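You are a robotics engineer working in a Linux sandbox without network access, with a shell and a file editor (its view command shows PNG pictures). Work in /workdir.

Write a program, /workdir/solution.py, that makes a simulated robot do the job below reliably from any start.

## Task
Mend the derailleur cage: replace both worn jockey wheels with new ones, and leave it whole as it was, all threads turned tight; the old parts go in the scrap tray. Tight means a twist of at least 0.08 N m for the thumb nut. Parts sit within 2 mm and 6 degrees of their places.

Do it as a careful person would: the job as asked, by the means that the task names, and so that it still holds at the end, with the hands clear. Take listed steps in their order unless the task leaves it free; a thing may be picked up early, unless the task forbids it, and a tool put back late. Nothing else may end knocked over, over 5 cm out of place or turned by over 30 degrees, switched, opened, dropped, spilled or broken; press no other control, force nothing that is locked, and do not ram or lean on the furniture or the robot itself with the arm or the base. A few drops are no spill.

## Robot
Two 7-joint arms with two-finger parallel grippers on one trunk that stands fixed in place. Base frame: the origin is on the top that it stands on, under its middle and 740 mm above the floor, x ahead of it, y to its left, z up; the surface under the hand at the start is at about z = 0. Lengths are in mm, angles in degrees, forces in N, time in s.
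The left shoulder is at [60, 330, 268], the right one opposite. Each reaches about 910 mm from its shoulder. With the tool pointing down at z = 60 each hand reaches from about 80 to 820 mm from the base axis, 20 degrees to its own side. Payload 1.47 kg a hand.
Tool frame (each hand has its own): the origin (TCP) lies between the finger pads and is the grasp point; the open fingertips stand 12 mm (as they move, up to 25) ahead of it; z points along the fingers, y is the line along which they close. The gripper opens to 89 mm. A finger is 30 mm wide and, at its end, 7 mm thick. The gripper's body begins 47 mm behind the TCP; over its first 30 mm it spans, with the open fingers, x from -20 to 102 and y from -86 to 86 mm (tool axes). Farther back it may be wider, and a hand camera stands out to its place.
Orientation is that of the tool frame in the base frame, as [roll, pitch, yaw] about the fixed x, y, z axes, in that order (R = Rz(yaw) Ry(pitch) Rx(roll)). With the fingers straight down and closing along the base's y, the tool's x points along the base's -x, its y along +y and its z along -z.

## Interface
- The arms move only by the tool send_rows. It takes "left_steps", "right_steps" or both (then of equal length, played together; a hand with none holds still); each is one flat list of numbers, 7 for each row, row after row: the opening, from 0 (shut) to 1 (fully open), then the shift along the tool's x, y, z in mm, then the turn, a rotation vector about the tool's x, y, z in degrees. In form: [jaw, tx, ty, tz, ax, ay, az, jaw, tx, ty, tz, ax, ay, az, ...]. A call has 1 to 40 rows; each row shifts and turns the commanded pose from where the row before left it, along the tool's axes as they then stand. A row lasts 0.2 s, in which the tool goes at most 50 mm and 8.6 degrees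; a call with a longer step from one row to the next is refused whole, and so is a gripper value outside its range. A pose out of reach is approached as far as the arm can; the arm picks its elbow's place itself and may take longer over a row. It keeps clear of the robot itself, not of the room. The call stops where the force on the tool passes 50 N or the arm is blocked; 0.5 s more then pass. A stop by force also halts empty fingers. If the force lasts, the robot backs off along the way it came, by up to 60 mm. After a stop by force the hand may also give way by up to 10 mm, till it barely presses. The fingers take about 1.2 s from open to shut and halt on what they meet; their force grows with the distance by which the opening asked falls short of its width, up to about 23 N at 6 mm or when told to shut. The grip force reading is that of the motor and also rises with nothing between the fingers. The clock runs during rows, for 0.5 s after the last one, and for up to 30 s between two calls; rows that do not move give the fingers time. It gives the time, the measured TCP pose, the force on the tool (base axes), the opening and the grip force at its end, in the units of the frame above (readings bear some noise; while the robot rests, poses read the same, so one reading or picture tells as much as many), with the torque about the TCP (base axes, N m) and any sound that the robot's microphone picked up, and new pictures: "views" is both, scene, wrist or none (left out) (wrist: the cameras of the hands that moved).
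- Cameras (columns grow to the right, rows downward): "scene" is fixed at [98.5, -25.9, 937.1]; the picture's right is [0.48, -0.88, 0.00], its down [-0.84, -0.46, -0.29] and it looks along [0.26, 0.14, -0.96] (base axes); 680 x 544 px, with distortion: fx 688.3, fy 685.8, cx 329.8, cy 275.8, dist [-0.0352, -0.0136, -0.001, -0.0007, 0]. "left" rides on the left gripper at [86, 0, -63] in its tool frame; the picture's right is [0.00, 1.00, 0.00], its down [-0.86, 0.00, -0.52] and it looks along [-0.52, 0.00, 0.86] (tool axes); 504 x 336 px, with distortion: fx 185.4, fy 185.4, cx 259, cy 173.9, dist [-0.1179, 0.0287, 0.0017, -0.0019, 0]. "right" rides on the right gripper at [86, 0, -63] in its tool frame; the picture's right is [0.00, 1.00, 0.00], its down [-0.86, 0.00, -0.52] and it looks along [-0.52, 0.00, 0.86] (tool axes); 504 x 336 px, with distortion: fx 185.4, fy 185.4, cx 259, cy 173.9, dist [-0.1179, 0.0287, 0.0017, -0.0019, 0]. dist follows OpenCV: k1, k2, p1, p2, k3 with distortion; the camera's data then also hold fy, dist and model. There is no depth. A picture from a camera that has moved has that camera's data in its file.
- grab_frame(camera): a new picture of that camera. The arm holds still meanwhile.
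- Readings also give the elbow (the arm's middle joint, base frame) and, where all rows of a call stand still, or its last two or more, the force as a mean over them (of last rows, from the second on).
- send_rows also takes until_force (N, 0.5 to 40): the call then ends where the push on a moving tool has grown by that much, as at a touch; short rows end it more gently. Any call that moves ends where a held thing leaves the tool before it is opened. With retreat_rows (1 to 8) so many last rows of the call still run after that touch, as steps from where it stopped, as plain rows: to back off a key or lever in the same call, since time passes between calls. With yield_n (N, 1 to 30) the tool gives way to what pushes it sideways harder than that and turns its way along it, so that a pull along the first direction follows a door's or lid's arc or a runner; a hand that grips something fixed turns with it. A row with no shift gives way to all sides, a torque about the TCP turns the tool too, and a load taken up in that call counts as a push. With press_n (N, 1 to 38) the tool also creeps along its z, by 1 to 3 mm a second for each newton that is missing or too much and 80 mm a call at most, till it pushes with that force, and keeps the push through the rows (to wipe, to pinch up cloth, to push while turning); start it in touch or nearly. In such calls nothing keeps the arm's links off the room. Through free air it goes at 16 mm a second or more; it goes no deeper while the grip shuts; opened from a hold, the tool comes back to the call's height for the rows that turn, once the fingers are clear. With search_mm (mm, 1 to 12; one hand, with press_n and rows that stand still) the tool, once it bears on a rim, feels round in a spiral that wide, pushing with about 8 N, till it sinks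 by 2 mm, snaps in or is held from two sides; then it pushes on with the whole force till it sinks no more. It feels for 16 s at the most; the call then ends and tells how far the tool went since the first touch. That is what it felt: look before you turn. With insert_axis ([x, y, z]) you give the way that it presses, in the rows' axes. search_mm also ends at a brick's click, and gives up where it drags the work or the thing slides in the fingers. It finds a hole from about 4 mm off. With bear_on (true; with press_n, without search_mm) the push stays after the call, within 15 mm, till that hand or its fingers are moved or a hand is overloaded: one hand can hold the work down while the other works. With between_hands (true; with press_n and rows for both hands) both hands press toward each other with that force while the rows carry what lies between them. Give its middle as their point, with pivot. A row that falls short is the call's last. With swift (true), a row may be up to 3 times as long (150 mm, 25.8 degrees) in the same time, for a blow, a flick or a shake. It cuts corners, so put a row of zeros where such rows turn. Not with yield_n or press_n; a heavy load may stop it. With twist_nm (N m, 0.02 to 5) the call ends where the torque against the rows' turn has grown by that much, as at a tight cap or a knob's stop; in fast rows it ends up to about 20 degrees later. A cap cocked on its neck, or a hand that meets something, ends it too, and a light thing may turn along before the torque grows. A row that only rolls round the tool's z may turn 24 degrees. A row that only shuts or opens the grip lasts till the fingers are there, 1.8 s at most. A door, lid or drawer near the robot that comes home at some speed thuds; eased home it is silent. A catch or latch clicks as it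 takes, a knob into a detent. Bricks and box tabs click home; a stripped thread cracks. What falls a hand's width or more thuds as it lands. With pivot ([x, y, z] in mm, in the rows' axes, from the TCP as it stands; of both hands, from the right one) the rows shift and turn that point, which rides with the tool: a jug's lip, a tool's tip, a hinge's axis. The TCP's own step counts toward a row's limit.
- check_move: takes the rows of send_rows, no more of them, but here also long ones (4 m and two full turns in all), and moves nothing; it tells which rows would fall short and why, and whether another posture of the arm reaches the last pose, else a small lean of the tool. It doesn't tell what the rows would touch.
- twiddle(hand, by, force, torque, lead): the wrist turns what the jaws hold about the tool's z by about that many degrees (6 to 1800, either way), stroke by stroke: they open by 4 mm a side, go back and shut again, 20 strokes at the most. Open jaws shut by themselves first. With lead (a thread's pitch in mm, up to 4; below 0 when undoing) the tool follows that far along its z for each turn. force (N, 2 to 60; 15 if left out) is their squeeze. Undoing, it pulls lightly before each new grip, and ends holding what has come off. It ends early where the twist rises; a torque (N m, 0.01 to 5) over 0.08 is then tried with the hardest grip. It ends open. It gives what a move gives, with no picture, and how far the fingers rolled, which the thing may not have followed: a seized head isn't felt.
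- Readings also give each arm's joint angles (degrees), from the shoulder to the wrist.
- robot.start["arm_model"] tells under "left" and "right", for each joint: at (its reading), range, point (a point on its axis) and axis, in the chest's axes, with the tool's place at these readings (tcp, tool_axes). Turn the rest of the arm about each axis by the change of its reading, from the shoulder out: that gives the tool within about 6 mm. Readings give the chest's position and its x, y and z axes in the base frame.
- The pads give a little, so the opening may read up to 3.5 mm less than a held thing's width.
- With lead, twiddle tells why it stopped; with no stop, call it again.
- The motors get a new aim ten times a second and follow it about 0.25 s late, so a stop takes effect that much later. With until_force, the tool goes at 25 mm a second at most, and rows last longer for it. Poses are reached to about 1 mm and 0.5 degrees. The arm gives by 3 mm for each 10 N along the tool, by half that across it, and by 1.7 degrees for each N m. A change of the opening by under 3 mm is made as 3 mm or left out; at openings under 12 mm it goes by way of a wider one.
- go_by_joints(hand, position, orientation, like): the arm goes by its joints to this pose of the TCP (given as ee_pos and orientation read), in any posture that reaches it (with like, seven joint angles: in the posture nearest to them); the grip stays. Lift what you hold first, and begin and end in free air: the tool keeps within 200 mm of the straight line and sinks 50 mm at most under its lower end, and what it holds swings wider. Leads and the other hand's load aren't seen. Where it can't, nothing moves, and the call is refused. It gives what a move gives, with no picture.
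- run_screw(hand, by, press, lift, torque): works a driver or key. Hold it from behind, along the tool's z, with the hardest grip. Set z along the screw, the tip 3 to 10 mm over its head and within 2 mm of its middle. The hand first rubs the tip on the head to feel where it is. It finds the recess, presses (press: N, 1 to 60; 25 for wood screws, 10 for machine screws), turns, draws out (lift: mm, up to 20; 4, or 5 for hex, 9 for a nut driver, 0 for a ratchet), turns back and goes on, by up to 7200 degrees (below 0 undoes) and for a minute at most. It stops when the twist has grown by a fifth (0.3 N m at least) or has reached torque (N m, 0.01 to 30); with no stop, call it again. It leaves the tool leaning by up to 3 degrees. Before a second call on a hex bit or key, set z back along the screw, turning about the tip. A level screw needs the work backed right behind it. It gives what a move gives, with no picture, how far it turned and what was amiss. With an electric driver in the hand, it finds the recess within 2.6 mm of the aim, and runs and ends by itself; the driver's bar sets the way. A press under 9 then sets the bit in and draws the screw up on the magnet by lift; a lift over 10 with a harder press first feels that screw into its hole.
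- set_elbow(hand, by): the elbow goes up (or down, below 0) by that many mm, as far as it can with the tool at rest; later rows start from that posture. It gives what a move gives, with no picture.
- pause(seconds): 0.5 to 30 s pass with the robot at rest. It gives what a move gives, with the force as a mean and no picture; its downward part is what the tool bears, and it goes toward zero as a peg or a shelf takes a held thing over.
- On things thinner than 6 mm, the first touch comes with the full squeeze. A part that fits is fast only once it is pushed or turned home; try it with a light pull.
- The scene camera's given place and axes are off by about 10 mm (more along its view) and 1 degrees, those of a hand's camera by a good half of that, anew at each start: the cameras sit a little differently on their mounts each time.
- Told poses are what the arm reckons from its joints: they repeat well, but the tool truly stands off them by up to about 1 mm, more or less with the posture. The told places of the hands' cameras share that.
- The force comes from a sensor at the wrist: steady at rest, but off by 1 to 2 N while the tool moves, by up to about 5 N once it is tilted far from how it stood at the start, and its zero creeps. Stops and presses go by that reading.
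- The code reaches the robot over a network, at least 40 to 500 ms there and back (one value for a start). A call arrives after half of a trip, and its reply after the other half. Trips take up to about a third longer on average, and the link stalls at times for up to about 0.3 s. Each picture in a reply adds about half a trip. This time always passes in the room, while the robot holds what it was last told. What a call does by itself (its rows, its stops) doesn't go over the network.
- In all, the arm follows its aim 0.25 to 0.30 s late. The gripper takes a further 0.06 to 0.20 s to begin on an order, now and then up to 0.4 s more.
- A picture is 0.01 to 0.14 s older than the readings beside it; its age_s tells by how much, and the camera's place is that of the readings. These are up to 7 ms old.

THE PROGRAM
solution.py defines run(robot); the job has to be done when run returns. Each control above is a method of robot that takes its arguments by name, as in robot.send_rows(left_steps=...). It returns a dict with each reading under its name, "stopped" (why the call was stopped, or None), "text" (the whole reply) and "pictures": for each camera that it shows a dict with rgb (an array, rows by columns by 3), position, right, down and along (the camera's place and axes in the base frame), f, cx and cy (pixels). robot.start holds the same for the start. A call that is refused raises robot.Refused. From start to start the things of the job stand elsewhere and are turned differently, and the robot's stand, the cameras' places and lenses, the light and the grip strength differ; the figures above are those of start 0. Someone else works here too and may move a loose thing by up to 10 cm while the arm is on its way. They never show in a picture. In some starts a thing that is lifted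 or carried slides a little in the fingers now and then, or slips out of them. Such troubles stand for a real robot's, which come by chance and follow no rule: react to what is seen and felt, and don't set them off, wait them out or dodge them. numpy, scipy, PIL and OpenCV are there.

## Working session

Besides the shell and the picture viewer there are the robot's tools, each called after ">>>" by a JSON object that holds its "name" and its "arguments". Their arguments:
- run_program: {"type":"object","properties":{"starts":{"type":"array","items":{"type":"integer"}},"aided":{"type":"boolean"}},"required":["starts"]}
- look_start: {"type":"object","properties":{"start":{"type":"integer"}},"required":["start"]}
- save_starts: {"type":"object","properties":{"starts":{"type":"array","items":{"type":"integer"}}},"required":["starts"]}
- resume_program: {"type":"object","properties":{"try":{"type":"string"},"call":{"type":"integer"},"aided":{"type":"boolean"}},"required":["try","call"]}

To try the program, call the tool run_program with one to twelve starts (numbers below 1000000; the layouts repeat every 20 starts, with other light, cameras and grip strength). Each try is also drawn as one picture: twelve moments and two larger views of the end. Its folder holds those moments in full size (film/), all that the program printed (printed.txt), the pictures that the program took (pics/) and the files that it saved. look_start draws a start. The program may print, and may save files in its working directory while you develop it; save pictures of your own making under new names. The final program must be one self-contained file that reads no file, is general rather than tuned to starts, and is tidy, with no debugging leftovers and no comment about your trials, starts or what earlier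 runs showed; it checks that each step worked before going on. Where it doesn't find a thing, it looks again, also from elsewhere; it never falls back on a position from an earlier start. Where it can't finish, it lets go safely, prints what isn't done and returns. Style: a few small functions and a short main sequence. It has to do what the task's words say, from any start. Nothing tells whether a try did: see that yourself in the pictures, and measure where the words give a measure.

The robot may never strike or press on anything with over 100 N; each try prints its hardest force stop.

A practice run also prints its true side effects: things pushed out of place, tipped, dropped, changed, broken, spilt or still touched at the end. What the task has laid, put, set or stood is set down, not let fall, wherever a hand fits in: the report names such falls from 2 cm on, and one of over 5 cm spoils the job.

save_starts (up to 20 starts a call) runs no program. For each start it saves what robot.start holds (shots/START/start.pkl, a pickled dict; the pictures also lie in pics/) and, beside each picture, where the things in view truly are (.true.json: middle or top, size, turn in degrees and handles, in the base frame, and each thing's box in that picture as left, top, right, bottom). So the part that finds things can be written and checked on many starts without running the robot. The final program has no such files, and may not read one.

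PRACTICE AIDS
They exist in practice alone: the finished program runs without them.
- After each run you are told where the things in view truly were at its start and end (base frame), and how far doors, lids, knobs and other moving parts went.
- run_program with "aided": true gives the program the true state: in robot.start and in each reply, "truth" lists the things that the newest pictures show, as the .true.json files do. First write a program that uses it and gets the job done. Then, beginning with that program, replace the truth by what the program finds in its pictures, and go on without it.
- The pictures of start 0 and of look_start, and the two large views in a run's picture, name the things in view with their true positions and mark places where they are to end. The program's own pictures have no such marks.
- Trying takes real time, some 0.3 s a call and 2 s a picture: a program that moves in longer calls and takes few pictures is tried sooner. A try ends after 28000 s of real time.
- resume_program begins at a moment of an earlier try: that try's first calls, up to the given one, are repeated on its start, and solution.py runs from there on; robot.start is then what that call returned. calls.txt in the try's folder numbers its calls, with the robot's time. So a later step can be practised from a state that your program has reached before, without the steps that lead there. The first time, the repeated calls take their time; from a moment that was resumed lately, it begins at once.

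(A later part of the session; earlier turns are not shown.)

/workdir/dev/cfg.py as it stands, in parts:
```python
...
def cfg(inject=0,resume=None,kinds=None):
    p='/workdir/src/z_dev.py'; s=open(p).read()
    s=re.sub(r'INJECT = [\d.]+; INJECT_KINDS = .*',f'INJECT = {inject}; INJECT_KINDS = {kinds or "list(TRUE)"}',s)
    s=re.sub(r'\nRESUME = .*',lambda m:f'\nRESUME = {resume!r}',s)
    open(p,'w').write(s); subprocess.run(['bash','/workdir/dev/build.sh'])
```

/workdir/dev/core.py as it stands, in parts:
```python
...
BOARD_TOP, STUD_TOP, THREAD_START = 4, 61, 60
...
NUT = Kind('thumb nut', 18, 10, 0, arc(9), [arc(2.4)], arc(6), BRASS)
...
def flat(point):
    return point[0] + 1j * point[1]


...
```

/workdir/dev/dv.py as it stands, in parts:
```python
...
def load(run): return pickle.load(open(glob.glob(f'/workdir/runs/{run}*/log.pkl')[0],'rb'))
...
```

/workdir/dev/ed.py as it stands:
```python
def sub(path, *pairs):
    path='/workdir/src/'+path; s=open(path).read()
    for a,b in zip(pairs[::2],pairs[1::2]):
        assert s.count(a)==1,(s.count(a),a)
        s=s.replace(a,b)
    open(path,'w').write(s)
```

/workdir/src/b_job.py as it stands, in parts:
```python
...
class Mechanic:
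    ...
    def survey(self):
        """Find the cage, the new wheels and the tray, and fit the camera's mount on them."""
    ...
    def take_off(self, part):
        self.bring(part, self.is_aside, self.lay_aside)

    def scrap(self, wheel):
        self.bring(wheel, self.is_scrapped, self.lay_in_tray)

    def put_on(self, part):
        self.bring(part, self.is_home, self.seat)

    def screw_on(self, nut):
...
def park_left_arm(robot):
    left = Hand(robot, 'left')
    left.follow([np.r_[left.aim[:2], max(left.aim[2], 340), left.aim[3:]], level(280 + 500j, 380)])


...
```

```bash
cd /workdir; cat src/b_job.py; cat dev/build.sh; cat dev/cfg.py; cat dev/ed.py; cat dev/sumr.py
```

```text
def calibrate(views, parts):
    """Find how the camera sits on its mount, and the parts' places, from views all round them."""
    def misses(values):
        places = np.c_[values[6:].reshape(-1, 2), [part.pose[2] for part in parts]]
        miss = np.array([view.remount(values[:6]).project(places[k]) - pixel for view, k, pixel in seen])
        return np.r_[miss.real, miss.imag]

    values = np.r_[np.zeros(6), np.ravel([part.pose[:2] for part in parts])]
    for reach in (22, 4):
        seen = []
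        for view, (k, part) in product(views, enumerate(parts)):
            view.remount(values[:6])
            guess = candidates([view], part.kind, flat(part.pose), reach, [part.pose[2]], .7)[0]
            fit, pose = refine([view], part.kind, guess, [1, 1, 0, 0, 0, 2])
            if fit > CLEAR_FIT:
                seen.append((view, k, view.project(pose[:3])))
        if len(seen) < 12:
            return None
        result = least_squares(misses, values, loss='cauchy')
        values = result.x
        for part, place in zip(parts, values[6:].reshape(-1, 2)):
            part.pose[:2] = place
    return values[:6] if np.median(abs(result.fun)) < 1 else None


# ---------------------------------------------------------------- the hand

class Stuck(Exception):
    """The job cannot go on."""


def tool_axes(pose):
    return axes(pose) * [-1, 1, -1]


def fingertips(opening):
    """How far the fingertips stand ahead of the TCP."""
    return np.interp(opening, [0, 24, 48, 56, 70, 89], [25.4, 25.6, 23.5, 22.3, 19.2, 12.7])


def level(point, z, yaw=0):
    return np.array([np.real(point), np.imag(point), z, 0, 0, yaw], float)


class Hand:
    """One arm. Its poses are zero in angle with the fingers down and the camera on the robot's side."""

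    def __init__(self, robot, side):
        self.robot, self.side, self.aim = robot, side, np.zeros(6)
        self.offset = np.zeros(3)           # of places as the camera sees them from places as the arm tells them
        self.read(robot.start)
        self.aim, self.opening = self.pose.copy(), 89

    def read(self, reply):
        told = Rotation.from_euler('xyz', reply[f'{self.side}_orientation'], degrees=True).as_matrix()
        yaw, pitch, roll = Rotation.from_matrix(told * [-1, 1, -1]).as_euler('zyx', degrees=True)
        self.pose = np.r_[reply[f'{self.side}_ee_pos'] + self.offset, roll, pitch, (yaw + 250) % 360 - 250]
        self.width, self.joints = reply[f'{self.side}_width'], reply[f'{self.side}_joint angles']
        miss = self.pose - self.aim
        self.aim = self.aim + np.where(abs(miss) > 1, miss, miss / 4)
        return reply

    def follow(self, poses, step=40, **options):
        """Move through the poses. Tells whether the hand got to the last one unhindered."""
        path = [self.aim]
        for pose in poses:
            change = pose - path[-1]
            count = int(max(np.linalg.norm(change[:3]) / step, np.linalg.norm(change[3:]) / 8)) + 1
            path += list(np.linspace(path[-1], pose, count + 1)[1:])
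        for first in range(0, len(path) - 1, 40):
            rows = []
            for here, self.aim in zip(path[first:first + 40], path[first + 1:]):
                turn = Rotation.from_matrix(tool_axes(here).T @ tool_axes(self.aim))
                rows += [self.opening / 89, *(self.aim - here)[:3] @ tool_axes(here), *turn.as_rotvec(degrees=True)]
            if self.read(self.robot.send_rows(**{f'{self.side}_steps': list(map(float, rows))}, **options))['stopped']:
                return False
        return abs(self.pose - path[-1]).max() < 4

    def to_height(self, z, **options):
        return self.follow([np.r_[self.aim[:2], z, self.aim[3:]]], **options)

    def lower(self, z, gently=10):
        """Go down to z, the last stretch slowly. Tells whether the tool met something first."""
        if self.aim[2] > z + gently + 3 and not self.to_height(z + gently, step=5, until_force=5):
            return True
        return not self.to_height(z, step=1.5, until_force=3)

    def jaws(self, opening):
        self.opening = opening
        self.follow([self.aim] * 3)

    def twiddle(self, by, force, **options):
        reply = self.robot.twiddle(hand=self.side, by=by, force=force, lead=PITCH * np.sign(by), **options)
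        self.read(reply)
        self.aim = self.pose.copy()
        self.opening = 0 if reply[f'{self.side}_finger_force'] > 5 else self.width
        return reply['text']

    def stands_at(self, point):
        """Learn from a place that the hand is known to be at."""
        shift = xyz(point - flat(self.pose), 0) * .6
        for place in (self.offset, self.pose[:3], self.aim[:3]):
            place += shift

    def tidy_posture(self):
        """Unwind the wrist, and swing the elbow back out if it has crept toward the trunk."""
        if abs(self.joints[2]) > 15 or not -185 < self.aim[5] < 5:
            self.to_height(max(self.aim[2], 150))
            with suppress(self.robot.Refused):
                self.read(self.robot.go_by_joints(hand=self.side, position=(self.aim[:3] - self.offset).tolist(),
                                                  orientation=[180, 0, 180], like=POSTURE))

    def travel(self, pose, opening):
        """Go to a pose with empty fingers, above everything on the board. Tells whether the hand got there."""
        for _ in range(2):
            if self.aim[2] < HOVER - 5:
                self.to_height(HOVER)
            self.opening = opening
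            if self.follow([pose]):
                return True
            self.tidy_posture()
        return False


# ---------------------------------------------------------------- the bench

@dataclass(eq=False)
class Part:
    kind: Kind
    pose: np.ndarray
    home: np.ndarray = None
    bad_yaws: tuple = ()

    def obstacles(self):
        middle, heading, top = flat(self.pose), way(self.pose[5]), self.pose[2] + self.kind.height / 2
        if self.kind is TRAY:
            corners = middle + heading * mirrored(np.array([67 - 42j, 67 + 42j]))
            return [(a, b, 3, top) for a, b in zip(corners, np.roll(corners, 1))]
        if self.kind is PLATE:
            a, b = middle + heading * STUDS * 1j
            return [(a, b, 10, top), (a, a, 15, top), (b, b, 15, top)]
        return [(middle, middle, self.kind.radius, top + self.kind.radius * np.sin(np.radians(tilt(self.pose))))]


class Bench:
    """Where everything is. Board points count from the cage's middle, with the new wheels toward -x."""

    def __init__(self, origin, heading):
        self.origin, self.heading, self.parts = origin, heading, []
        self.grip_yaw = (np.angle(heading, deg=True) + 90) % 180 - 180

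    def at(self, point):
        return self.origin + self.heading * point

    def on_board(self, point):
        return (point - self.origin) / self.heading

    def look_yaws(self, point):
        """The hand's yaws for looking at a point that keep it off the leaflet."""
        return [yaw for yaw in (0, -180) if self.on_board(point + 55 * way(yaw)).real < 175] or [-180]

    def on_stud(self, pose):
        return abs(self.at(STUDS) - flat(pose)).min() < 2.5 and pose[2] > 40

    def may_be(self, part, pose):
        """Tell whether a part can lie at a pose: in this job's space, resting, and not where a known thing is."""
        kind = part.kind
        gaps, tops = self.gaps(np.array(flat(pose)), part)
        rests = pose[2] < max([BOARD_TOP, *tops[gaps < kind.radius]]) + kind.radius + 4
        taken = any(abs(flat(other.pose - pose)) < 6
                    and abs(other.pose[2] - pose[2]) < .3 * (kind.height + other.kind.height)
                    for other in self.parts if other is not part and kind.radius - 3 < other.kind.radius < 60)
        return kind is TRAY or (abs(self.on_board(flat(pose)).imag) < 300 and rests and not taken
                                and (kind is NUT or tilt(pose) < ON_SIDE))

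    def gaps(self, points, but):
        """The gap from each point to each obstacle other than one part, and the obstacles' tops."""
        fixed = [(self.at(a), self.at(b), radius, top) for a, b, radius, top in FIXTURES]
        loose = [obstacle for part in self.parts if part is not but for obstacle in part.obstacles()]
        a, b, radius, top = np.array(fixed + loose).T
        off, span = points[..., None] - a, b - a + 1e-6
        return abs(off - span * (off / span).real.clip(0, 1)) - radius.real, top.real

    def best_grip(self, part, pose):
        """The hand's yaw with the most room for the fingers round a part at a pose, and that room."""
        if part.kind is PLATE:
            yaws = pose[5:]
        elif tilt(pose) > LEVEL:
            yaws = np.angle(flat(axes(pose)[:, 2]), deg=True) + np.array([0, -15, 15, -30, 30])
        else:
            yaws = self.grip_yaw + np.arange(0, 180, 7.5)
        thick, above = np.repeat(FINGER, 5, 0).T
        finger = np.tile(np.linspace(-15, 15, 5), len(FINGER)) + 1j * (part.kind.width / 2 + PLAY / 2 + thick)
        gaps, tops = self.gaps(flat(pose) + np.outer(way(yaws), mirrored(finger)), part)
        tips = pose[2] - part.kind.height / 2 + (2 if part.kind is NUT else -2)
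        room = np.where(tops > tips + np.tile(above, 2)[:, None], gaps, 5).min((1, 2)).clip(max=5)
        room -= abs(way(yaws - yaws[0]).imag) + 6 * sum(abs(way(yaws - yaw).imag) < .4 for yaw in part.bad_yaws)
        return yaws[room.argmax()] % 180 - 180, room.max()

    def free_spots(self, part):
        """Places to lay a part aside, as poses, the best first."""
        if part.kind is PLATE:
            yield level(self.at(PLATE_REST), 12 + PLATE.height / 2, self.grip_yaw)
        room = self.gaps(self.at(PARKING), part)[0].min(-1).clip(max=part.kind.radius + 10)
        for spot in PARKING[np.argsort(-room, kind='stable')[:3]]:
            yield level(self.at(spot), BOARD_TOP + part.kind.height / 2, self.grip_yaw)

    def way_out(self, part):
        """A clear way to shift a part to where the fingers have room; along its axis if it lies on its side."""
        def worth(shift):
            spine, _, radius, _ = np.array(part.obstacles()).T
            gaps, _ = self.gaps(shift * np.linspace(.4, 1, 3)[:, None] + spine, part)
            pose = level(flat(part.pose) + shift, BOARD_TOP + part.kind.height / 2, part.pose[5])
            return (gaps.min(-1) - radius.real).min(-1).clip(max=3).mean() + self.best_grip(part, pose)[1]

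        if tilt(part.pose) > ON_SIDE:
            return max(20 * flat(axes(part.pose)[:, 2]) * np.array([1, -1]), key=worth)
        return max(np.outer([20, 35, 50], way(np.arange(0, 360, 15))).ravel(), key=worth)


# ---------------------------------------------------------------- the work

class Mechanic:
    def __init__(self, robot):
        self.robot, self.hand, self.mount = robot, Hand(robot, 'right'), np.zeros(6)
        self.held, self.hang = None, 0

    def view_from(self, pose):
        self.hand.travel(pose, 89)
        return View(self.robot.grab_frame(camera='right')['pictures']['right'], self.mount)

    def look(self, point, z, yaw):
        """Two views down on a point from side by side."""
        shifts = 75 - z / 5 + np.array([-1j, 1j]) * (20 + z / 6)
        return [self.view_from(level(point + way(yaw) * shift, z, yaw)) for shift in shifts]

    def survey(self):
        """Find the cage, the new wheels and the tray, and fit the camera's mount on them."""
        for spot in SURVEY_SPOTS:
            view = self.view_from(level(spot, 270) + [0, 0, 0, 0, 25, 0])
            middle = flat(view.eye) - 30
            plate = max(candidates([view], PLATE, middle, 230, [52.5], 1.2, 6), key=lambda pose: cage_fit(view, pose))
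            if cage_fit(view, plate) < CLEAR_FIT:
                continue
            nuts = [Part(NUT, level(flat(plate) + way(plate[5] - 90) * stud, 59)) for stud in STUDS]
            self.new = [Part(NEW, pose) for pose in candidates([view], NEW, flat(plate), 170, [15], 1, 2)]
            self.tray = Part(TRAY, candidates([view], TRAY, flat(plate), 330, [11], 2.5)[0])
            wheels = np.mean([flat(wheel.pose) for wheel in self.new])
            middle = (flat(plate) + wheels) / 2
            self.hand.travel(level(middle, 200), 89)
            self.hand.tidy_posture()
            views = [self.view_from(level(middle + way(yaw) * ahead, z, yaw)) for yaw, z, ahead in CALIBRATION]
            mount = calibrate(views, [Part(PLATE, plate), *nuts, *self.new])
            if mount is not None:
                self.mount = mount
                return self.take_stock(*[flat(nut.pose) for nut in nuts], wheels)
        raise Stuck('the cage was not found')

    def take_stock(self, stud, other_stud, wheels):
        heading = 1j * (stud - other_stud) / abs(stud - other_stud)
        self.bench = Bench((stud + other_stud) / 2, heading * np.sign(((stud - wheels) / heading).real))

        def pair(kind, z):
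            return [Part(kind, level(point, z), level(point, z)) for point in self.bench.at(STUDS)]

        self.nuts, self.shields, self.worn = pair(NUT, 59), pair(SHIELD, 49), pair(WORN, 44)
        home = level(self.bench.origin, 52.5, self.bench.grip_yaw)
        self.plate = Part(PLATE, home.copy(), home)
        self.new.sort(key=lambda wheel: self.bench.on_board(flat(wheel.pose)).imag)
        for new, worn in zip(self.new, self.worn):
            new.home = worn.home
        self.bench.parts = [self.plate, self.tray, *self.nuts, *self.shields, *self.worn, *self.new, *pair(SHIELD, 39)]

    def detect(self, part, views, point, reach, heights, grain):
        """What looks like a part round a point and is no other known thing, as scores and poses, the best first."""
        kind, found = part.kind, []
        heights = [kind.height / 2] if kind is TRAY else heights
        for rough in candidates(views, kind, point, reach, heights, max(grain, kind.radius / 70), 2 + reach // 12):
            on_side = [(rough + [0, 0, 0, 90, turn, 0], 12) for turn in (-60, 0, 60) if kind is NUT]
            for start, lean in [(rough, 0)] + ([] if self.bench.on_stud(rough) else [(rough, 12), *on_side]):
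                fit, pose = refine(views, kind, start, [1, 1, 2, lean, lean, 2])
                fit += COLOUR_FIT * any(view.shows_colour(kind, pose) for view in views) - .005 * lean
                if self.bench.may_be(part, pose):
                    found.append((fit, pose))
        return sorted(found, key=lambda item: -item[0])

    def guesses(self, part):
        """Where a part may be: where it was last, then whatever looks like it from higher up and round about."""
        tried = [part.pose]
        yield part.pose
        for offset in (0, -130j, 130j, -110, 70):
            point = flat(part.pose) + self.bench.heading * offset
            views = self.look(point, 190 + part.kind.radius, self.bench.look_yaws(point)[0])
            for fit, pose in self.detect(part, views, point, 120, np.arange(5, 68, 5), .9)[:4]:
                if fit > .5 and all(np.linalg.norm(pose[:3] - other[:3]) > 8 for other in tried):
                    tried.append(pose)
                    yield pose

    def locate(self, part):
        """Look closely at a part, wherever it has got to, and note its pose."""
        for guess in self.guesses(part):
            for yaw in self.bench.look_yaws(flat(guess)):
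                views = self.look(flat(guess), max(HOVER, 2 * part.kind.radius), yaw)
                found = self.detect(part, views, flat(guess), 15, guess[2] + np.arange(-9, 10, 3), .5)
                if found and found[0][0] > CLEAR_FIT + COLOUR_FIT:
                    part.pose = found[0][1]
                    return
        raise Stuck(f'a {part.kind.name} was not found')

    def holds(self):
        """Tell whether a part is still in the fingers; if it is gone, it is sought under the hand."""
        if self.held:
            self.held.pose[:2] = self.hand.pose[:2]
            if self.hand.width < self.held.kind.width - 3:
                self.hand.jaws(0)
            if self.hand.width < 2:
                self.held = None
        return self.held is not None

    def straddle(self, part):
        """Put the open fingers down on both sides of a part. Tells whether they got there."""
        kind, hand = part.kind, self.hand
        bottom = part.pose[2] - kind.height / 2
        tips = bottom + 2 if self.is_threaded(part) else bottom - 3
        yaw, _ = self.bench.best_grip(part, part.pose)
        if not hand.travel(level(flat(part.pose), HOVER + 5, yaw), kind.width + PLAY):
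            return False
        if hand.lower(tips + fingertips(hand.opening), gently=kind.height + 6):
            touched = hand.pose[2] - fingertips(hand.opening)
            if touched > part.pose[2] + 1:
                part.bad_yaws += (yaw,)
                return False
            if touched > bottom - 1.5:
                bottom = touched
            hand.to_height(touched + fingertips(kind.width) + (2 if kind is NUT else 0))
        self.hang = hand.pose[2] - bottom
        return True

    def unscrew(self, nut):
        for _ in range(6):
            if 'come off' in self.hand.twiddle(-1200, 30):
                return True
            self.hand.stands_at(flat(nut.home))
        return False

    def pick(self, part):
        """Grip a part, turn it off its stud if need be, and lift it a little. Tells whether it came free."""
        hand = self.hand
        if not self.straddle(part) or self.is_threaded(part) and not self.unscrew(part):
            return False
        hand.jaws(0)
        z = hand.aim[2]
        if abs(hand.width - part.kind.width) < 3 and hand.to_height(z + 25, step=5, until_force=20):
            self.held = part
        else:
            hand.to_height(z, step=5, until_force=5)
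            hand.jaws(part.kind.width + PLAY)
        return self.holds()

    def drag(self, part):
        """Draw a part into the open under the shut fingers. A nut on its side is toppled that way."""
        hand, shift = self.hand, self.bench.way_out(part)
        over = level(flat(part.pose) + 13 * shift / abs(shift), HOVER, np.angle(shift, deg=True) % 180 - 180)
        if hand.travel(over, 0) and hand.lower(part.pose[2] + fingertips(0) - 5, gently=22):
            hand.follow([hand.aim + level(shift, 0)], step=2, press_n=4)
            part.pose = part.pose + level(shift * .8, 0)

    def carry(self, point, yaw):
        """Take the held part over a point, as low as the things on the way allow. Tells whether it arrived."""
        hand = self.hand
        line = np.linspace(flat(hand.aim), point, int(abs(point - flat(hand.aim)) / 20) + 2)
        gaps, tops = self.bench.gaps(line, self.held)
        heights = np.where((gaps < self.held.kind.radius + 35) & (tops < 80), tops, 0).max(-1).clip(22) + 36
        hand.to_height(max(heights[0], hand.aim[2]), step=15)
        if not self.holds():
            return False
        yaws = np.linspace(hand.aim[5], yaw, len(line))
        arrived = hand.follow([level(*pose) for pose in zip(line, heights, yaws)][1:], step=25)
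        return self.holds() and arrived

    def release(self, pose):
        self.held.pose, self.held.bad_yaws = pose.copy(), ()
        self.hand.jaws(self.hand.width + 5)
        self.held = None
        self.hand.to_height(HOVER)

    def lay(self, pose, yaw):
        """Set the held part down at a pose. Tells whether it got there."""
        part = self.held
        floor = pose[2] - part.kind.height / 2
        if not self.carry(flat(pose), yaw):
            return False
        self.hand.lower(floor + self.hang - 5, gently=14)
        if not self.holds() or self.hand.pose[2] > floor + self.hang + 12 + tilt(part.pose) / 3:
            return False
        self.release(pose)
        return True

    def lay_aside(self, part):
        for pose in self.bench.free_spots(part):
            if not self.holds() or self.lay(pose, self.bench.best_grip(part, pose)[0]):
                return True
        raise Stuck(f'there is no free place for a {part.kind.name}')

    def lay_in_tray(self, part):
        ends = flat(self.tray.pose) + way(self.tray.pose[5]) * np.array([-30, 30])
        other = next(wheel for wheel in self.worn if wheel is not part)
        end = ends[abs(ends - flat(other.pose)).argmax()]
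        yaw = min(self.tray.pose[5] % 180 + np.array([0, -180]), key=lambda yaw: abs(yaw + 65))
        return self.lay(level(end, 6), yaw)

    def seat(self, part):
        """Slip the held part over its stud, feeling for it if need be. Tells whether it went on."""
        hand, nut = self.hand, part.kind is NUT
        bottom = THREAD_START if nut else part.home[2] - part.kind.height / 2
        seated = bottom + self.hang
        if not self.carry(flat(part.home), self.bench.best_grip(part, part.home)[0]):
            return False
        hand.lower(seated - 5, gently=STUD_TOP + 8 - bottom)
        for search in (3, 6):
            if self.holds() and hand.pose[2] > seated + (1 if nut else 3):
                hand.follow([hand.aim] * 2, press_n=5, search_mm=search)
        if not self.holds() or hand.pose[2] > seated + 3:
            return False
        if nut:
            hand.twiddle(360, 20)
        self.release(part.home + [0, 0, 4 * nut, 0, 0, 0])
        return True

    def is_threaded(self, part):
        return part.kind is NUT and self.bench.on_stud(part.pose)

    def is_aside(self, part):
        return part.pose[2] < 20 and tilt(part.pose) < LEVEL and abs(flat(part.pose) - self.bench.origin) > 50

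    def is_scrapped(self, part):
        self.locate(self.tray)
        inside = flat(part.pose - self.tray.pose) / way(self.tray.pose[5])
        return abs(inside.real) < 50 and abs(inside.imag) < 25 and part.pose[2] < 18

    def is_home(self, part):
        off = part.pose - part.home
        turned = part.kind is PLATE and abs(way(off[5]).imag) > .07
        high = 7 if part.kind is NUT else 2.5
        return abs(flat(off)) < 2 and -2.5 < off[2] < high and tilt(part.pose) < LEVEL and not turned

    def bring(self, part, is_there, put):
        """Pick and put a part until it is seen to be there. What sits badly in the fingers is laid aside first."""
        missed_at = np.inf
        for _ in range(TRIES):
            self.hand.tidy_posture()
            self.locate(part)
            if is_there(part):
                return
            if tilt(part.pose) > ON_SIDE or part.pose[2] < 41 and abs(flat(part.pose) - missed_at) < 10:
                self.drag(part)
                missed_at = np.inf
            elif not self.pick(part):
                missed_at = flat(part.pose)
            elif not (tilt(part.pose) < LEVEL and put(part)):
                self.lay_aside(part)
        raise Stuck(f'a {part.kind.name} could not be put in place')

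    def take_off(self, part):
        self.bring(part, self.is_aside, self.lay_aside)

    def scrap(self, wheel):
        self.bring(wheel, self.is_scrapped, self.lay_in_tray)

    def put_on(self, part):
        self.bring(part, self.is_home, self.seat)

    def screw_on(self, nut):
        for _ in range(3):
            self.put_on(nut)
            if self.straddle(nut) and any('torque' in self.hand.twiddle(1800, 20, torque=TIGHT) for _ in range(5)):
                self.hand.jaws(NUT.width + PLAY)
                self.hand.tidy_posture()
                self.locate(nut)
                if self.is_home(nut) and nut.pose[2] < nut.home[2] + 2.5:
                    return
        raise Stuck('a thumb nut would not turn tight')

    def withdraw(self):
        """Set down whatever is held and take the hand clear."""
        if self.holds():
            self.hand.lower(fingertips(self.hand.width))
            self.release(self.held.pose)
        self.hand.to_height(max(self.hand.aim[2], 200))


def cage_fit(view, plate):
    """How much a pose of the plate looks like the cage, with a nut on each end."""
    fit, plate = refine([view], PLATE, plate, [1, 1, 5, 0, 0, 2])
    ends = [level(flat(plate) + way(plate[5] - 90) * stud, plate[2] + 6.5) for stud in STUDS]
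    return (fit + np.mean([refine([view], NUT, end, [1, 1, 0, 0, 0, 0])[0] for end in ends])) / 2


def park_left_arm(robot):
    left = Hand(robot, 'left')
    left.follow([np.r_[left.aim[:2], max(left.aim[2], 340), left.aim[3:]], level(280 + 500j, 380)])


def run(robot):
    job = Mechanic(robot)
    steps = [
        ('find the parts', lambda: [park_left_arm(robot), job.survey()]),
        ('open the cage', lambda: [job.take_off(part) for part in [*job.nuts, job.plate, *job.shields]]),
        ('scrap the worn wheels', lambda: [job.scrap(wheel) for wheel in job.worn]),
        ('fit the new wheels', lambda: [job.put_on(wheel) for wheel in job.new]),
        ('close the cage', lambda: [job.put_on(part) for part in [*job.shields, job.plate]]),
        ('tighten the nuts', lambda: [job.screw_on(nut) for nut in job.nuts]),
    ]
    try:
        while steps:
            steps[0][1]()
            steps.pop(0)
        print('The cage is mended.')
    except (Stuck, robot.Refused) as trouble:
        print(f'Stopped: {trouble}. Not done:', ', '.join(name for name, _ in steps))
    job.withdraw()
cd /workdir; if [ "$1" = final ]; then cat src/a_vision.py src/b_job.py > solution.py; else cat src/a_vision.py src/b_job.py src/z_dev.py > solution.py; fi; cat src/a_vision.py src/b_job.py > dev/core.py; python -c "import solution"
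import re,sys,subprocess
def cfg(inject=0,resume=None,kinds=None):
    p='/workdir/src/z_dev.py'; s=open(p).read()
    s=re.sub(r'INJECT = [\d.]+; INJECT_KINDS = .*',f'INJECT = {inject}; INJECT_KINDS = {kinds or "list(TRUE)"}',s)
    s=re.sub(r'\nRESUME = .*',lambda m:f'\nRESUME = {resume!r}',s)
    open(p,'w').write(s); subprocess.run(['bash','/workdir/dev/build.sh'])
def sub(path, *pairs):
    path='/workdir/src/'+path; s=open(path).read()
    for a,b in zip(pairs[::2],pairs[1::2]):
        assert s.count(a)==1,(s.count(a),a)
        s=s.replace(a,b)
    open(path,'w').write(s)
import sys, glob, re, pickle, numpy as np
np.set_printoptions(precision=1, suppress=True, linewidth=200)
for d in sorted(glob.glob(f'/workdir/runs/{sys.argv[1]}*')):
    T=open(d+'/moves.txt').read(); L=pickle.load(open(d+'/log.pkl','rb'))
    E=np.array([m['pose'][:3]-m['true']['centre'] for m in L['meas'] if m['pose'] is not None and m['true']] or [[0,0,0]])
    S=re.findall(r'first touch: \[([-\d.]+), ([-\d.]+), ([-\d.]+)\]',T)
    print(d[-11:],re.search(r'mount (\[.*?\])',T).group(1),re.search(r'yaw (\S+) tray',T).group(1),'off',re.findall(r'offset \[array\((.*?)\)',T),'err',np.median(E,0),'max',abs(E-np.median(E,0)).max(0),'n',len(E),'reach',T.count('out of reach'),'search',[round(float(np.hypot(float(a),float(b))),1) for a,b,c in S])
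```

```bash
cd /workdir; cat src/z_dev.py; ls runs | tail -30; python dev/sumr.py 023
```

```text
# ======================= dev wrapper (not in the final file)
import pickle, time, traceback, zlib
np.set_printoptions(precision=1, suppress=True, linewidth=200)
TRUE = {'thumb nut': 'thumb nut', 'bearing shield': 'bearing shield', 'cage plate': 'cage plate', 'worn wheel': 'worn jockey wheel', 'new wheel': 'new jockey wheel', 'scrap tray': 'scrap tray'}
class Spy:
    def __init__(s, robot):
        s.robot, s.start, s.Refused = robot, robot.start, robot.Refused
        s.f = open('moves.txt', 'w'); s.n = 0; s.pics = []; s.truth = robot.start.get('truth'); s.meas = []; s.clock = 0; s.note = []
        s.drop_in = None; s.pending = False; s.rng = np.random.default_rng(0 if RESUME else zlib.crc32(robot.start['pictures']['scene']['rgb'].tobytes()))
    def arm(s, job):
        if s.rng.random() < INJECT * (job.held.kind.name in INJECT_KINDS): s.drop_in = int(s.rng.random() < .85); s.drop_w = job.held.kind.width + 10
    def say(s, *a, loud=False):
        print(*a, file=s.f, flush=True)
        if loud: print(s.n, *a)
    def __getattr__(s, name):
        def call(**k):
            if name == 'send_rows' and s.drop_in is not None and 'right_steps' in k:
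                s.drop_in -= 1
                if s.drop_in < 0:
                    s.drop_in = None; rows = np.reshape(k['right_steps'], (-1, 7)); cut = s.rng.integers(len(rows)); rows[cut:, 0] = s.drop_w / 89
                    s.robot.send_rows(right_steps=rows[:cut + 3].ravel().tolist()); r = s.robot.send_rows(right_steps=[0.] * 21); s.n += 2
                    r['stopped'] = 'injected'; s.pending = True; return r
            r = getattr(s.robot, name)(**k); s.n += 1
            if name == 'grab_frame':
                s.truth = r.get('truth'); s.pics.append(dict(n=s.n, pic=r['pictures']['right'], truth=s.truth)); return r
            s.clock = r['clock']
            extra = [l for l in r['text'].split('\n') if not l.startswith(('left_', 'right_', 'chest', 'clock', 'right joints', 'left joints'))]
            s.say('   ', s.n, name[:4], {a: b for a, b in k.items() if a in ('until_force', 'search_mm', 'by')} or '', np.array(r['right_ee_pos']), 'yaw %.1f' % ((r['right_orientation'][2] + 180 + 250) % 360 - 250), 'F', np.array(r['right_force']), 'w', r['right_width'], 'J3', r['right_joint angles'][2], 't', r['clock'], [e[:230] for e in extra] or '')
            return r
        return call
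def nearest(truth, kind, p):
    c = [t for t in truth or [] if t['name'] == TRUE[kind.name] and 'centre' in t]
    return min(c, key=lambda t: np.linalg.norm(np.array(t['centre']) - p[:3])) if c else None
def brief(t): return t and (t['centre'], t['yaw'], t['tilt'])
def wrap(name, after=None, before=None):
    f = getattr(Mechanic, name)
    def g(self, *a):
        if before: before(self, *a)
        r = f(self, *a)
        if after: after(self, r, *a)
        return r
    setattr(Mechanic, name, g)
def _detected(job, found, part, views, point, reach, heights, grain):
    s = job.robot; r = found[0][1].copy() if found and found[0][0] > CLEAR_FIT + COLOUR_FIT else None
    guess = level(point, np.median(heights)); t = nearest(s.truth, part.kind, guess if r is None else r)
    s.meas.append(dict(i=len(s.pics) - 2, kind=part.kind.name, guess=guess, pose=r, true=t, mount=job.mount, reach=reach, fit=found[0][0] if found else 0))
    odd = r is not None and t and (np.linalg.norm(r[:3] - t['centre']) > 4 or abs(np.hypot(*r[3:5]) - t['tilt']) > 8)
    s.say('  measure' if reach < 20 else '  WIDE', part.kind.name, 'guess', guess[:3], '->', '%.2f' % found[0][0] if found else '', found[0][1] if found else None, 'true', brief(t), loud=bool(odd) and reach < 20)
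def _carried(job, r, point, yaw):
    s = job.robot
    if not r:
        s.say('  LOST', 'injected' if s.pending else 'REAL', 'at', (job.hand.pose[:3] - xyz(job.bench.origin, 0)).round(), 'w', job.hand.width, loud=not s.pending); s.pending = False
    elif s.truth is not None and HELD_PICS:
        s.grab_frame(camera='right'); t = nearest(s.truth, job.held.kind, job.hand.pose - [0, 0, 24, 0, 0, 0])
        if t:
            d = (np.array(t['centre']) - job.hand.pose[:3]) @ tool_axes(job.hand.pose) - [0, 0, job.hang - job.held.kind.height / 2]
            s.pics[-1].update(held=job.held.kind.name, hand=job.hand.pose.copy(), hang=job.hang, mount=job.mount)
            s.say('  in hand', job.held.kind.name, d, 'tilt', t['tilt'], 'yaw', t['yaw'], loud=bool(np.linalg.norm(d) > 3 or t['tilt'] > 2))
HELD_PICS = False; INJECT = 0; INJECT_KINDS = list(TRUE)
wrap('detect', _detected); wrap('carry', _carried, before=lambda job, *a: job.robot.arm(job))
wrap('bring', before=lambda job, part, a, b: job.robot.say('BRING', part.kind.name, b.__name__))
wrap('pick', lambda job, r, part: job.robot.say('  pick', part.kind.name, r, 'hang %.1f' % job.hang, 'w', job.hand.width, loud=not r))
wrap('seat', lambda job, r, part: job.robot.say('  seat', part.kind.name, r))
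wrap('lay', lambda job, r, pose, yaw: job.robot.say('  lay', pose[:3], r))
wrap('survey', lambda job, r: job.robot.say('mount', job.mount, 'origin', np.round(job.bench.origin, 1), 'yaw %.1f' % job.bench.grip_yaw, 'tray', job.tray.pose))
wrap('drag', before=lambda job, part: job.robot.say('  DRAG', part.kind.name, part.pose, np.round(job.bench.way_out(part)), loud=True))
OFF = []
def resumed(s):
    job = Mechanic(s); job.mount = np.array(RESUME['mount']); o = RESUME['origin']
    job.new = [Part(NEW, level(o - 92 - 40j, 15)), Part(NEW, level(o - 92 + 45j, 15))]; job.tray = Part(TRAY, level(o - 35 - 228j, 11)); job.take_stock(o + 35j, o - 35j, o - 92)
    try: exec(RESUME['do'], dict(globals(), job=job))
    finally: job.withdraw()
RESUME = None
wrap('withdraw', lambda job, r: OFF.append(job.hand.offset))
_run = run
def run(robot):
    s = Spy(robot); t0 = time.process_time()
    try: (resumed if RESUME else _run)(s)
    except Exception: traceback.print_exc(limit=-3, file=__import__('sys').stdout)
    s.say('offset', OFF[-1:]); print('clock %.0f cpu %.0f calls %d' % (s.clock, time.process_time() - t0, s.n))
    pickle.dump(dict(pics=s.pics, meas=s.meas), open('log.pkl', 'wb'))
015_start18
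015_start19
015_start21
015_start22
015_start23
016_start101
016_start108
017_start21
018_start21
019_start18
020_start22
021_start18
022_start18
022_start19
022_start22
022_start23
022_start24
022_start25
023_start26
023_start27
023_start28
023_start29
023_start30
023_start31
023_start32
023_start33
023_start34
023_start35
023_start37
023_start42
023_start26 [-5.2 -5.1  8.6 -0.3  0.2 -0.2] -89.9 off ['[ 0.3, -0.5,  0. ]'] err [ 0.5 -0.5 -0.6] max [0.8 0.5 0.7] n 34 reach 0 search [0.3]
023_start27 [-3.3  5.2 -2.  -0.5  0.5  0.5] -90.0 off ['[-1.2, -0.6,  0. ]'] err [-1.3 -0.5  0.1] max [0.7 0.6 1. ] n 34 reach 0 search [0.5, 0.6]
023_start28 [ 2.1  1.1  0.1  0.3  0.4 -0.1] -89.9 off ['[-0.4,  1. ,  0. ]'] err [-1.6  1.1 -0.5] max [0.7 0.8 1.3] n 34 reach 0 search []
023_start29 [-2.4 -5.9  2.4 -0.   0.8  0.7] -90.1 off ['[ 1. , -0.6,  0. ]'] err [ 0.7 -0.6 -0.2] max [0.5 0.5 0.7] n 34 reach 0 search [0.4]
023_start30 [-2.8  0.7  6.   0.1  0.7  0.1] -89.9 off ['[-0.2, -0.8,  0. ]'] err [-0.1 -0.5 -0.4] max [0.6 0.5 0.8] n 34 reach 0 search []
023_start31 [ 1.5 -2.5 -3.3 -0.7 -0.3  0.1] -89.9 off ['[-0.3, -1.2,  0. ]'] err [-0.2 -0.4 -0.2] max [0.6 0.7 0.6] n 34 reach 0 search [0.8, 0.3, 0.7]
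023_start32 [ 5.8  4.3 13.4 -0.1  0.   0.7] -90.1 off ['[ 0.8, -1.3,  0. ]'] err [ 0.4 -0.8 -0.2] max [0.7 0.6 0.7] n 36 reach 0 search [0.8, 0.5, 0.5]
023_start33 [-2.6 -4.4 -4.6 -0.1  0.3  0.1] -89.9 off ['[-0.1,  0.5,  0. ]'] err [0.1 0.7 0.1] max [0.6 0.7 1. ] n 34 reach 0 search [1.4, 0.7]
023_start34 [-8.  -3.  -0.8 -0.2 -0.4  0.1] -90.2 off ['[0.5, 1. , 0. ]'] err [0.5 1.6 0. ] max [0.6 0.6 0.8] n 34 reach 0 search [0.7]
023_start35 [ 1.2  7.2  4.7 -0.3 -0.1 -0.1] -89.7 off ['[0.5, 0.9, 0. ]'] err [ 0.8  0.4 -0.3] max [0.6 0.7 0.7] n 34 reach 0 search [0.4]
023_start37 [-1.9 -1.1 -8.4 -0.2  0.3 -0.9] -89.9 off ['[ 0.9, -0.3,  0. ]'] err [-0.  -0.3 -0.2] max [0.8 0.5 0.9] n 34 reach 0 search [1.0]
023_start42 [  4.    0.9 -11.6  -0.3  -0.1  -0.3] -89.4 off ['[-0.9,  0.2,  0. ]'] err [-1.7  0.3  0.1] max [1.3 0.8 3.6] n 35 reach 0 search [0.4, 1.4, 0.7, 1.0]
```

```bash
cd /workdir; grep -E "measure|WIDE|BRING" runs/023_start42/moves.txt | cut -c1-200; cat > dev/t20.py <<'E'
import glob,pickle,numpy as np,collections
np.set_printoptions(precision=1,suppress=True,linewidth=200)
D=collections.defaultdict(list)
for d in sorted(glob.glob('/workdir/runs/023*')+glob.glob('/workdir/runs/015*')):
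    L=pickle.load(open(d+'/log.pkl','rb'))
    for m in L['meas']:
        if m['pose'] is not None and m['true'] and m['reach']<20:
            D[m['kind'],m['true']['centre'][2]>35].append((*(m['pose'][:3]-m['true']['centre']),m['fit'],np.hypot(*m['pose'][3:5])))
for k,v in sorted(D.items()):
    v=np.array(v); print(k,len(v),'z',np.percentile(v[:,2],[0,2,50,98,100]),'fit',np.round(np.percentile(v[:,3],[0,2,50]),2).tolist(),'tilt max',v[:,4].max().round(1))
E
python dev/t20.py
```

```text
BRING thumb nut lay_aside
  measure thumb nut guess [328.9 126.1  59. ] -> 0.88 [328.1 125.1  59.8   0.    0.    1.6] true ([330.0, 125.0, 59.0], -90.0, 0)
  measure thumb nut guess [374.8  41.6   9. ] -> 1.01 [375.6  41.4   5.9   7.8  -8.8  -2.1] true ([376.0, 41.0, 9.0], -123.0, 0)
  measure thumb nut guess [374.8  41.6   9. ] -> 1.07 [374.3  40.5   8.1  -0.   -0.   -3.4] true ([376.0, 40.0, 9.0], -74.0, 0)
BRING thumb nut lay_aside
  measure thumb nut guess [328.1 196.1  59. ] -> 0.79 [327.8 195.5  60.7   0.    0.   -0.7] true ([330.0, 195.0, 59.0], -90.0, 0)
  measure thumb nut guess [269.5 252.4   9. ] -> 1.06 [269.3 251.6   9.3   0.    0.   -1.1] true ([271.0, 252.0, 9.0], -129.0, 0)
BRING cage plate lay_aside
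  measure cage plate guess [328.5 161.1  52.5] -> 0.96 [328.2 160.2  52.9   0.    0.   90.4] true ([330.0, 160.0, 52.0], -90.0, 0)
  measure cage plate guess [439.5  72.3  13.5] -> 1.13 [439.8  71.5  14.3  -0.    0.   91.3] true ([441.0, 72.0, 14.0], -89.0, 0)
BRING bearing shield lay_aside
  measure bearing shield guess [328.9 126.1  49. ] -> 0.79 [328.1 125.7  49.7  -0.    0.   -3.4] true ([330.0, 125.0, 49.0], -90.0, 0)
  measure bearing shield guess [324.7  49.    6. ] -> 1.02 [324.3  48.    4.9  -0.   -0.   -0.1] true ([326.0, 48.0, 6.0], -90.0, 0)
BRING bearing shield lay_aside
  measure bearing shield guess [328.1 196.1  49. ] -> 0.79 [327.9 195.5  48.5  -0.    0.   -0.8] true ([330.0, 195.0, 49.0], -90.0, 0)
  measure bearing shield guess [390.9 126.8   6. ] -> 1.09 [390.6 126.5   6.2  -0.    0.   -1. ] true ([392.0, 126.0, 6.0], -38.0, 0)
BRING worn wheel lay_in_tray
  measure worn wheel guess [328.9 126.1  44. ] -> 0.81 [328.3 125.3  44.2   0.    0.   25.4] true ([330.0, 125.0, 44.0], -90.0, 0)
  measure scrap tray guess [293.1 -60.8  11. ] -> 1.00 [293.1 -67.7  11.1   0.   -0.    0.5] true ([295.0, -68.0, 11.0], -90.0, 0)
  measure worn wheel guess [263.1 -67.9   6. ] -> 0.85 [262.9 -68.2   6.1   0.    0.   16.5] true ([264.0, -68.0, 7.0], 0.0, 0)
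  measure scrap tray guess [293.1 -67.7  11.1] -> 1.03 [293.3 -67.7  11.5   0.    0.    0.6] true ([295.0, -68.0, 11.0], -90.0, 0)
BRING worn wheel lay_in_tray
  measure worn wheel guess [328.1 196.1  44. ] -> 0.88 [328.4 195.4  44.9  -0.   -0.   23.7] true ([330.0, 195.0, 44.0], -91.0, 0)
  measure scrap tray guess [293.3 -67.7  11.5] -> 1.00 [293.1 -67.7  10.6   0.    0.    0.7] true ([295.0, -68.0, 11.0], -90.0, 0)
  measure worn wheel guess [323.1 -67.4   6. ] -> 0.85 [322.3 -67.4   6.8  -0.    0.   15.4] true ([323.0, -68.0, 7.0], -2.0, 0)
  measure scrap tray guess [293.1 -67.7  10.6] -> 1.01 [293.6 -67.8  10.9   0.    0.    0.7] true ([295.0, -68.0, 11.0], -90.0, 0)
BRING new wheel g
  measure new wheel guess [236.5 120.   15. ] -> 0.95 [236.5 120.4  14.7   0.    0.   25.2] true ([238.0, 120.0, 15.0], -90.0, 0)
  measure new wheel guess [328.9 126.1  44. ] -> 0.94 [328.2 125.3  44.8  -0.    0.   25.1] true ([330.0, 125.0, 44.0], -90.0, 0)
BRING new wheel g
  measure new wheel guess [235.6 205.3  15. ] -> 0.93 [235.3 205.3  14.6  -0.   -0.   25.2] true ([238.0, 205.0, 15.0], -90.0, 0)
    234 send {'search_mm': 3} [329.  195.5  59.5] yaw -89.2 F [-0.3  0.6  0.8] w 48.9 J3 -6.3 t 740.9 ['the right tool went since the first touch: [0.0, -0.4, -18.5]', 'stopped in row 2 (right hand): 
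  measure new wheel guess [328.1 196.1  44. ] -> 0.94 [328.2 195.6  44.6   0.   -0.   25.1] true ([330.0, 195.0, 44.0], -90.0, 0)
BRING bearing shield g
  measure bearing shield guess [324.3  48.    4.9] -> 1.07 [324.5  48.    6.1   0.   -0.    0.7] true ([326.0, 48.0, 6.0], -90.0, 0)
    255 send {'search_mm': 3} [328.9 125.3  72.8] yaw -126.9 F [-0.2  0.8  1.2] w 21.9 J3 -3.1 t 777.1 ['the right tool went since the first touch: [-1.1, -0.9, -13.1]', 'stopped in row 2 (right hand)
  measure bearing shield guess [328.9 126.1  49. ] -> 0.78 [328.2 125.5  49.1   0.   -0.    2.1] true ([330.0, 125.0, 49.0], -128.0, 0)
BRING bearing shield g
  measure bearing shield guess [390.6 126.5   6.2] -> 1.11 [391.  126.2   4.4  -0.    0.   -2.9] true ([392.0, 126.0, 6.0], -38.0, 0)
    276 send {'search_mm': 3} [329.  195.2  73.1] yaw -89.3 F [-0.1  0.   1.6] w 21.9 J3 2.8 t 808.4 ['the right tool went since the first touch: [0.0, -0.7, -12.9]', 'stopped in row 2 (right hand): i
  measure bearing shield guess [328.1 196.1  49. ] -> 0.78 [327.6 195.8  49.3  -0.    0.   -2. ] true ([330.0, 195.0, 49.0], -91.0, 0)
BRING cage plate g
  measure cage plate guess [439.8  71.5  14.3] -> 1.12 [440.3  71.6  13.6   0.    0.   91.3] true ([441.0, 72.0, 14.0], -89.0, 0)
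    298 send {'search_mm': 3} [329.3 160.   73.7] yaw -89.8 F [-0.6  0.1  1.2] w 20.0 J3 -10.5 t 843.9 ['the right tool went since the first touch: [-0.1, -1.0, -9.0]', 'stopped in row 2 (right hand):
  measure cage plate guess [328.5 161.1  52.5] -> 1.02 [328.6 160.4  53.6  -0.    0.   90.6] true ([330.0, 160.0, 52.0], -90.0, 0)
BRING thumb nut g
  measure thumb nut guess [374.3  40.5   8.1] -> 1.03 [374.8  40.8   5.5   0.    0.   -3.7] true ([376.0, 40.0, 9.0], -74.0, 0)
  measure thumb nut guess [328.9 126.1  63. ] -> 0.73 [328.4 125.2  62.7   0.    0.   -2.2] true ([330.0, 125.0, 63.0], -75.0, 0)
  measure thumb nut guess [328.4 125.2  62.7] -> 0.88 [327.7 125.5  59.2   0.    0.   -2.4] true ([330.0, 125.0, 59.0], -68.0, 0)
BRING thumb nut g
  measure thumb nut guess [269.3 251.6   9.3] -> 0.97 [268.8 252.   10.    0.    0.   -4.6] true ([271.0, 252.0, 9.0], -129.0, 0)
  measure thumb nut guess [328.1 196.1  63. ] -> 0.85 [328.4 194.9  62.8   0.    0.   -0.6] true ([330.0, 195.0, 63.0], -121.0, 0)
  measure thumb nut guess [328.4 194.9  62.8] -> 0.86 [328.2 195.2  59.6   0.   -0.   -6.9] true ([330.0, 195.0, 59.0], -122.0, 0)
('bearing shield', False) 69 z [-3.3 -2.2 -0.3  0.6  0.7] fit [0.91, 0.94, 1.03] tilt max 0.0
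('bearing shield', True) 68 z [-1.6 -1.6 -0.7  1.2  1.4] fit [0.73, 0.75, 0.79] tilt max 13.6
('cage plate', False) 57 z [-7.9 -7.5 -0.5  0.4  0.5] fit [0.8, 0.82, 1.08] tilt max 22.2
('cage plate', True) 30 z [-0.5 -0.3  0.3  1.2  1.6] fit [0.95, 0.96, 1.05] tilt max 0.0
('new wheel', False) 39 z [-2.1 -1.5 -0.1  0.5  0.6] fit [0.79, 0.79, 1.01] tilt max 14.8
('new wheel', True) 32 z [-1.5 -1.1 -0.4  0.7  0.8] fit [0.85, 0.87, 0.94] tilt max 0.0
('scrap tray', False) 79 z [-1.  -1.  -0.3  0.6  0.8] fit [0.68, 0.7, 0.99] tilt max 0.0
('thumb nut', False) 62 z [-3.5 -2.8 -0.3  0.9  1.1] fit [0.97, 0.98, 1.06] tilt max 11.8
('thumb nut', True) 89 z [-1.8 -1.2 -0.2  0.7  1.7] fit [0.73, 0.75, 0.87] tilt max 0.0
('worn wheel', False) 42 z [-1.3 -1.2 -0.   0.9  0.9] fit [0.81, 0.81, 0.89] tilt max 0.0
('worn wheel', True) 37 z [-1.7 -1.5 -0.4  0.4  0.9] fit [0.78, 0.8, 0.87] tilt max 0.0
```

```bash
cd /workdir; for d in runs/023_start*; do echo -n "$d: "; grep -B1 -E "^  pick" $d/moves.txt | grep -oE "yaw [-0-9.]+" | awk '{printf "%d ", $2}'; echo; echo -n "    lay/seat: "; grep -B1 -E "^  (lay|seat)" $d/moves.txt | grep -oE "yaw [-0-9.]+" | awk '{printf "%d ", $2}'; echo; done; ls runs/023_start42; cat runs/023_start42/printed.txt
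```

```text
runs/023_start26: 70 69 -89 -89 -89 -89 -89 -89 -89 -90 -37 -89 -90 -97 
    lay/seat: -89 -97 -90 -89 -37 0 0 -90 -89 -89 -90 -90 90 89 
runs/023_start27: 70 70 -90 -89 -90 -90 -90 -90 -89 -90 -37 -89 -89 -97 
    lay/seat: -89 -97 -90 -89 -37 0 0 -90 -90 -90 -90 -90 90 89 
runs/023_start28: 70 70 -90 -89 -90 -90 -90 -90 -89 -89 -37 -90 -89 -97 
    lay/seat: -90 -97 -89 -89 -37 0 0 -90 -90 -90 -90 -90 90 90 
runs/023_start29: 70 70 -90 -89 -90 -90 -90 -90 -90 -90 -44 -89 -89 -97 
    lay/seat: -89 -97 -90 -89 -37 0 0 -89 -90 -90 -90 -90 89 89 
runs/023_start30: 71 70 -89 -89 -89 -89 -89 -89 -90 -89 -29 -89 -90 -97 
    lay/seat: -89 -97 -89 -89 -37 0 0 -89 -89 -89 -89 -90 90 90 
runs/023_start31: 70 70 -90 -89 -90 -90 -89 -90 -89 -89 -44 -89 -89 -97 
    lay/seat: -90 -97 -90 -89 -37 0 0 -89 -90 -90 -89 -89 89 90 
runs/023_start32: 70 70 -89 -90 -90 -90 -90 -90 -90 -90 -15 -37 -90 -90 -97 
    lay/seat: -90 -97 -90 -90 -37 0 0 -90 -90 -59 -90 -90 89 89 
runs/023_start33: 70 69 -89 -89 -90 -89 -89 -89 -89 -90 -44 -89 -89 -97 
    lay/seat: -89 -97 -90 -89 -37 0 0 -89 -90 -90 -89 -90 89 90 
runs/023_start34: 70 70 -90 -90 -89 -90 -90 -90 -90 -90 -37 -90 -90 -97 
    lay/seat: -90 -97 -90 -90 -37 0 0 -89 -90 -90 -90 -90 89 89 
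runs/023_start35: 70 70 -90 -89 -89 -89 -89 -89 -89 -89 -37 -89 -89 -89 
    lay/seat: -89 -96 -89 -89 -37 0 0 -89 -89 -89 -89 -90 90 90 
runs/023_start37: 71 70 -90 -89 -90 -89 -89 -89 -89 -89 -37 -90 -89 -97 
    lay/seat: -89 -97 -90 -90 -37 0 0 -89 -89 -89 -89 -90 89 90 
runs/023_start42: 70 -138 69 -89 -89 -89 -89 -89 -89 -89 -89 -36 -88 -89 -96 
    lay/seat: -89 -89 -96 -89 -89 -37 0 0 -89 -89 -126 -89 -89 90 90 
calls.txt
film
film.png
log.pkl
moves.txt
pics
printed.txt
solution.py
46   measure thumb nut guess [374.8  41.6   9. ] -> 1.01 [375.6  41.4   5.9   7.8  -8.8  -2.1] true ([376.0, 41.0, 9.0], -123.0, 0)
The cage is mended.
clock 1240 cpu 59 calls 375
```

```bash
cd /workdir/dev; cp -r ../src src_v2; python - <<'E'
import ed
ed.sub('b_job.py',
"flat(pose)).min() < 2.5 and pose[2] > 40", "flat(pose)).min() < 4 and pose[2] > 40",
"if touched > part.pose[2] + 1:", "if touched > max(part.pose[2], BOARD_TOP + 1) + 1:",
"""        high = 7 if part.kind is NUT else 2.5
        return abs(flat(off)) < 2 and -2.5 < off[2] < high and""", """        high = 8 if part.kind is NUT else 3.5
        return abs(flat(off)) < 4 and -4 < off[2] < high and""",
"nut.pose[2] < nut.home[2] + 2.5", "nut.pose[2] < nut.home[2] + 3",
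"""    job = Mechanic(robot)
    steps = [
        ('find the parts', lambda: [park_left_arm(robot), job.survey()]),
        ('open the cage', lambda: [job.take_off(part) for part in [*job.nuts, job.plate, *job.shields]]),
        ('scrap the worn wheels', lambda: [job.scrap(wheel) for wheel in job.worn]),
        ('fit the new wheels', lambda: [job.put_on(wheel) for wheel in job.new]),
        ('close the cage', lambda: [job.put_on(part) for part in [*job.shields, job.plate]]),
        ('tighten the nuts', lambda: [job.screw_on(nut) for nut in job.nuts]),
    ]
    try:
        while steps:
            steps[0][1]()
            steps.pop(0)
        print('The cage is mended.')
    except (Stuck, robot.Refused) as trouble:
        print(f'Stopped: {trouble}. Not done:', ', '.join(name for name, _ in steps))
""", """    job, undone = Mechanic(robot), 'the whole job'
    try:
        park_left_arm(robot)
        job.survey()
        steps = [('open the cage', job.take_off, [*job.nuts, job.plate, *job.shields]),
                 ('scrap the worn wheels', job.scrap, job.worn),
                 ('fit the new wheels', job.put_on, job.new),
                 ('close the cage', job.put_on, [*job.shields, job.plate]),
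                 ('tighten the nuts', job.screw_on, job.nuts),
                 ('check the scrap tray', job.scrap, job.worn)]
        for k, (_, do, parts) in enumerate(steps):
            undone = ', '.join(name for name, *_ in steps[k:])
            for part in parts:
                do(part)
        print('The cage is mended.')
    except (Stuck, robot.Refused) as trouble:
        print(f'Stopped: {trouble}. Not done: {undone}.')
""")
from cfg import cfg
cfg(.15)
E
cd ..; python -m pyflakes dev/core.py 2>&1 | head; awk 'length>120' dev/core.py; wc -l dev/core.py
```

```text
python3.13: No module named pyflakes
741 dev/core.py
```

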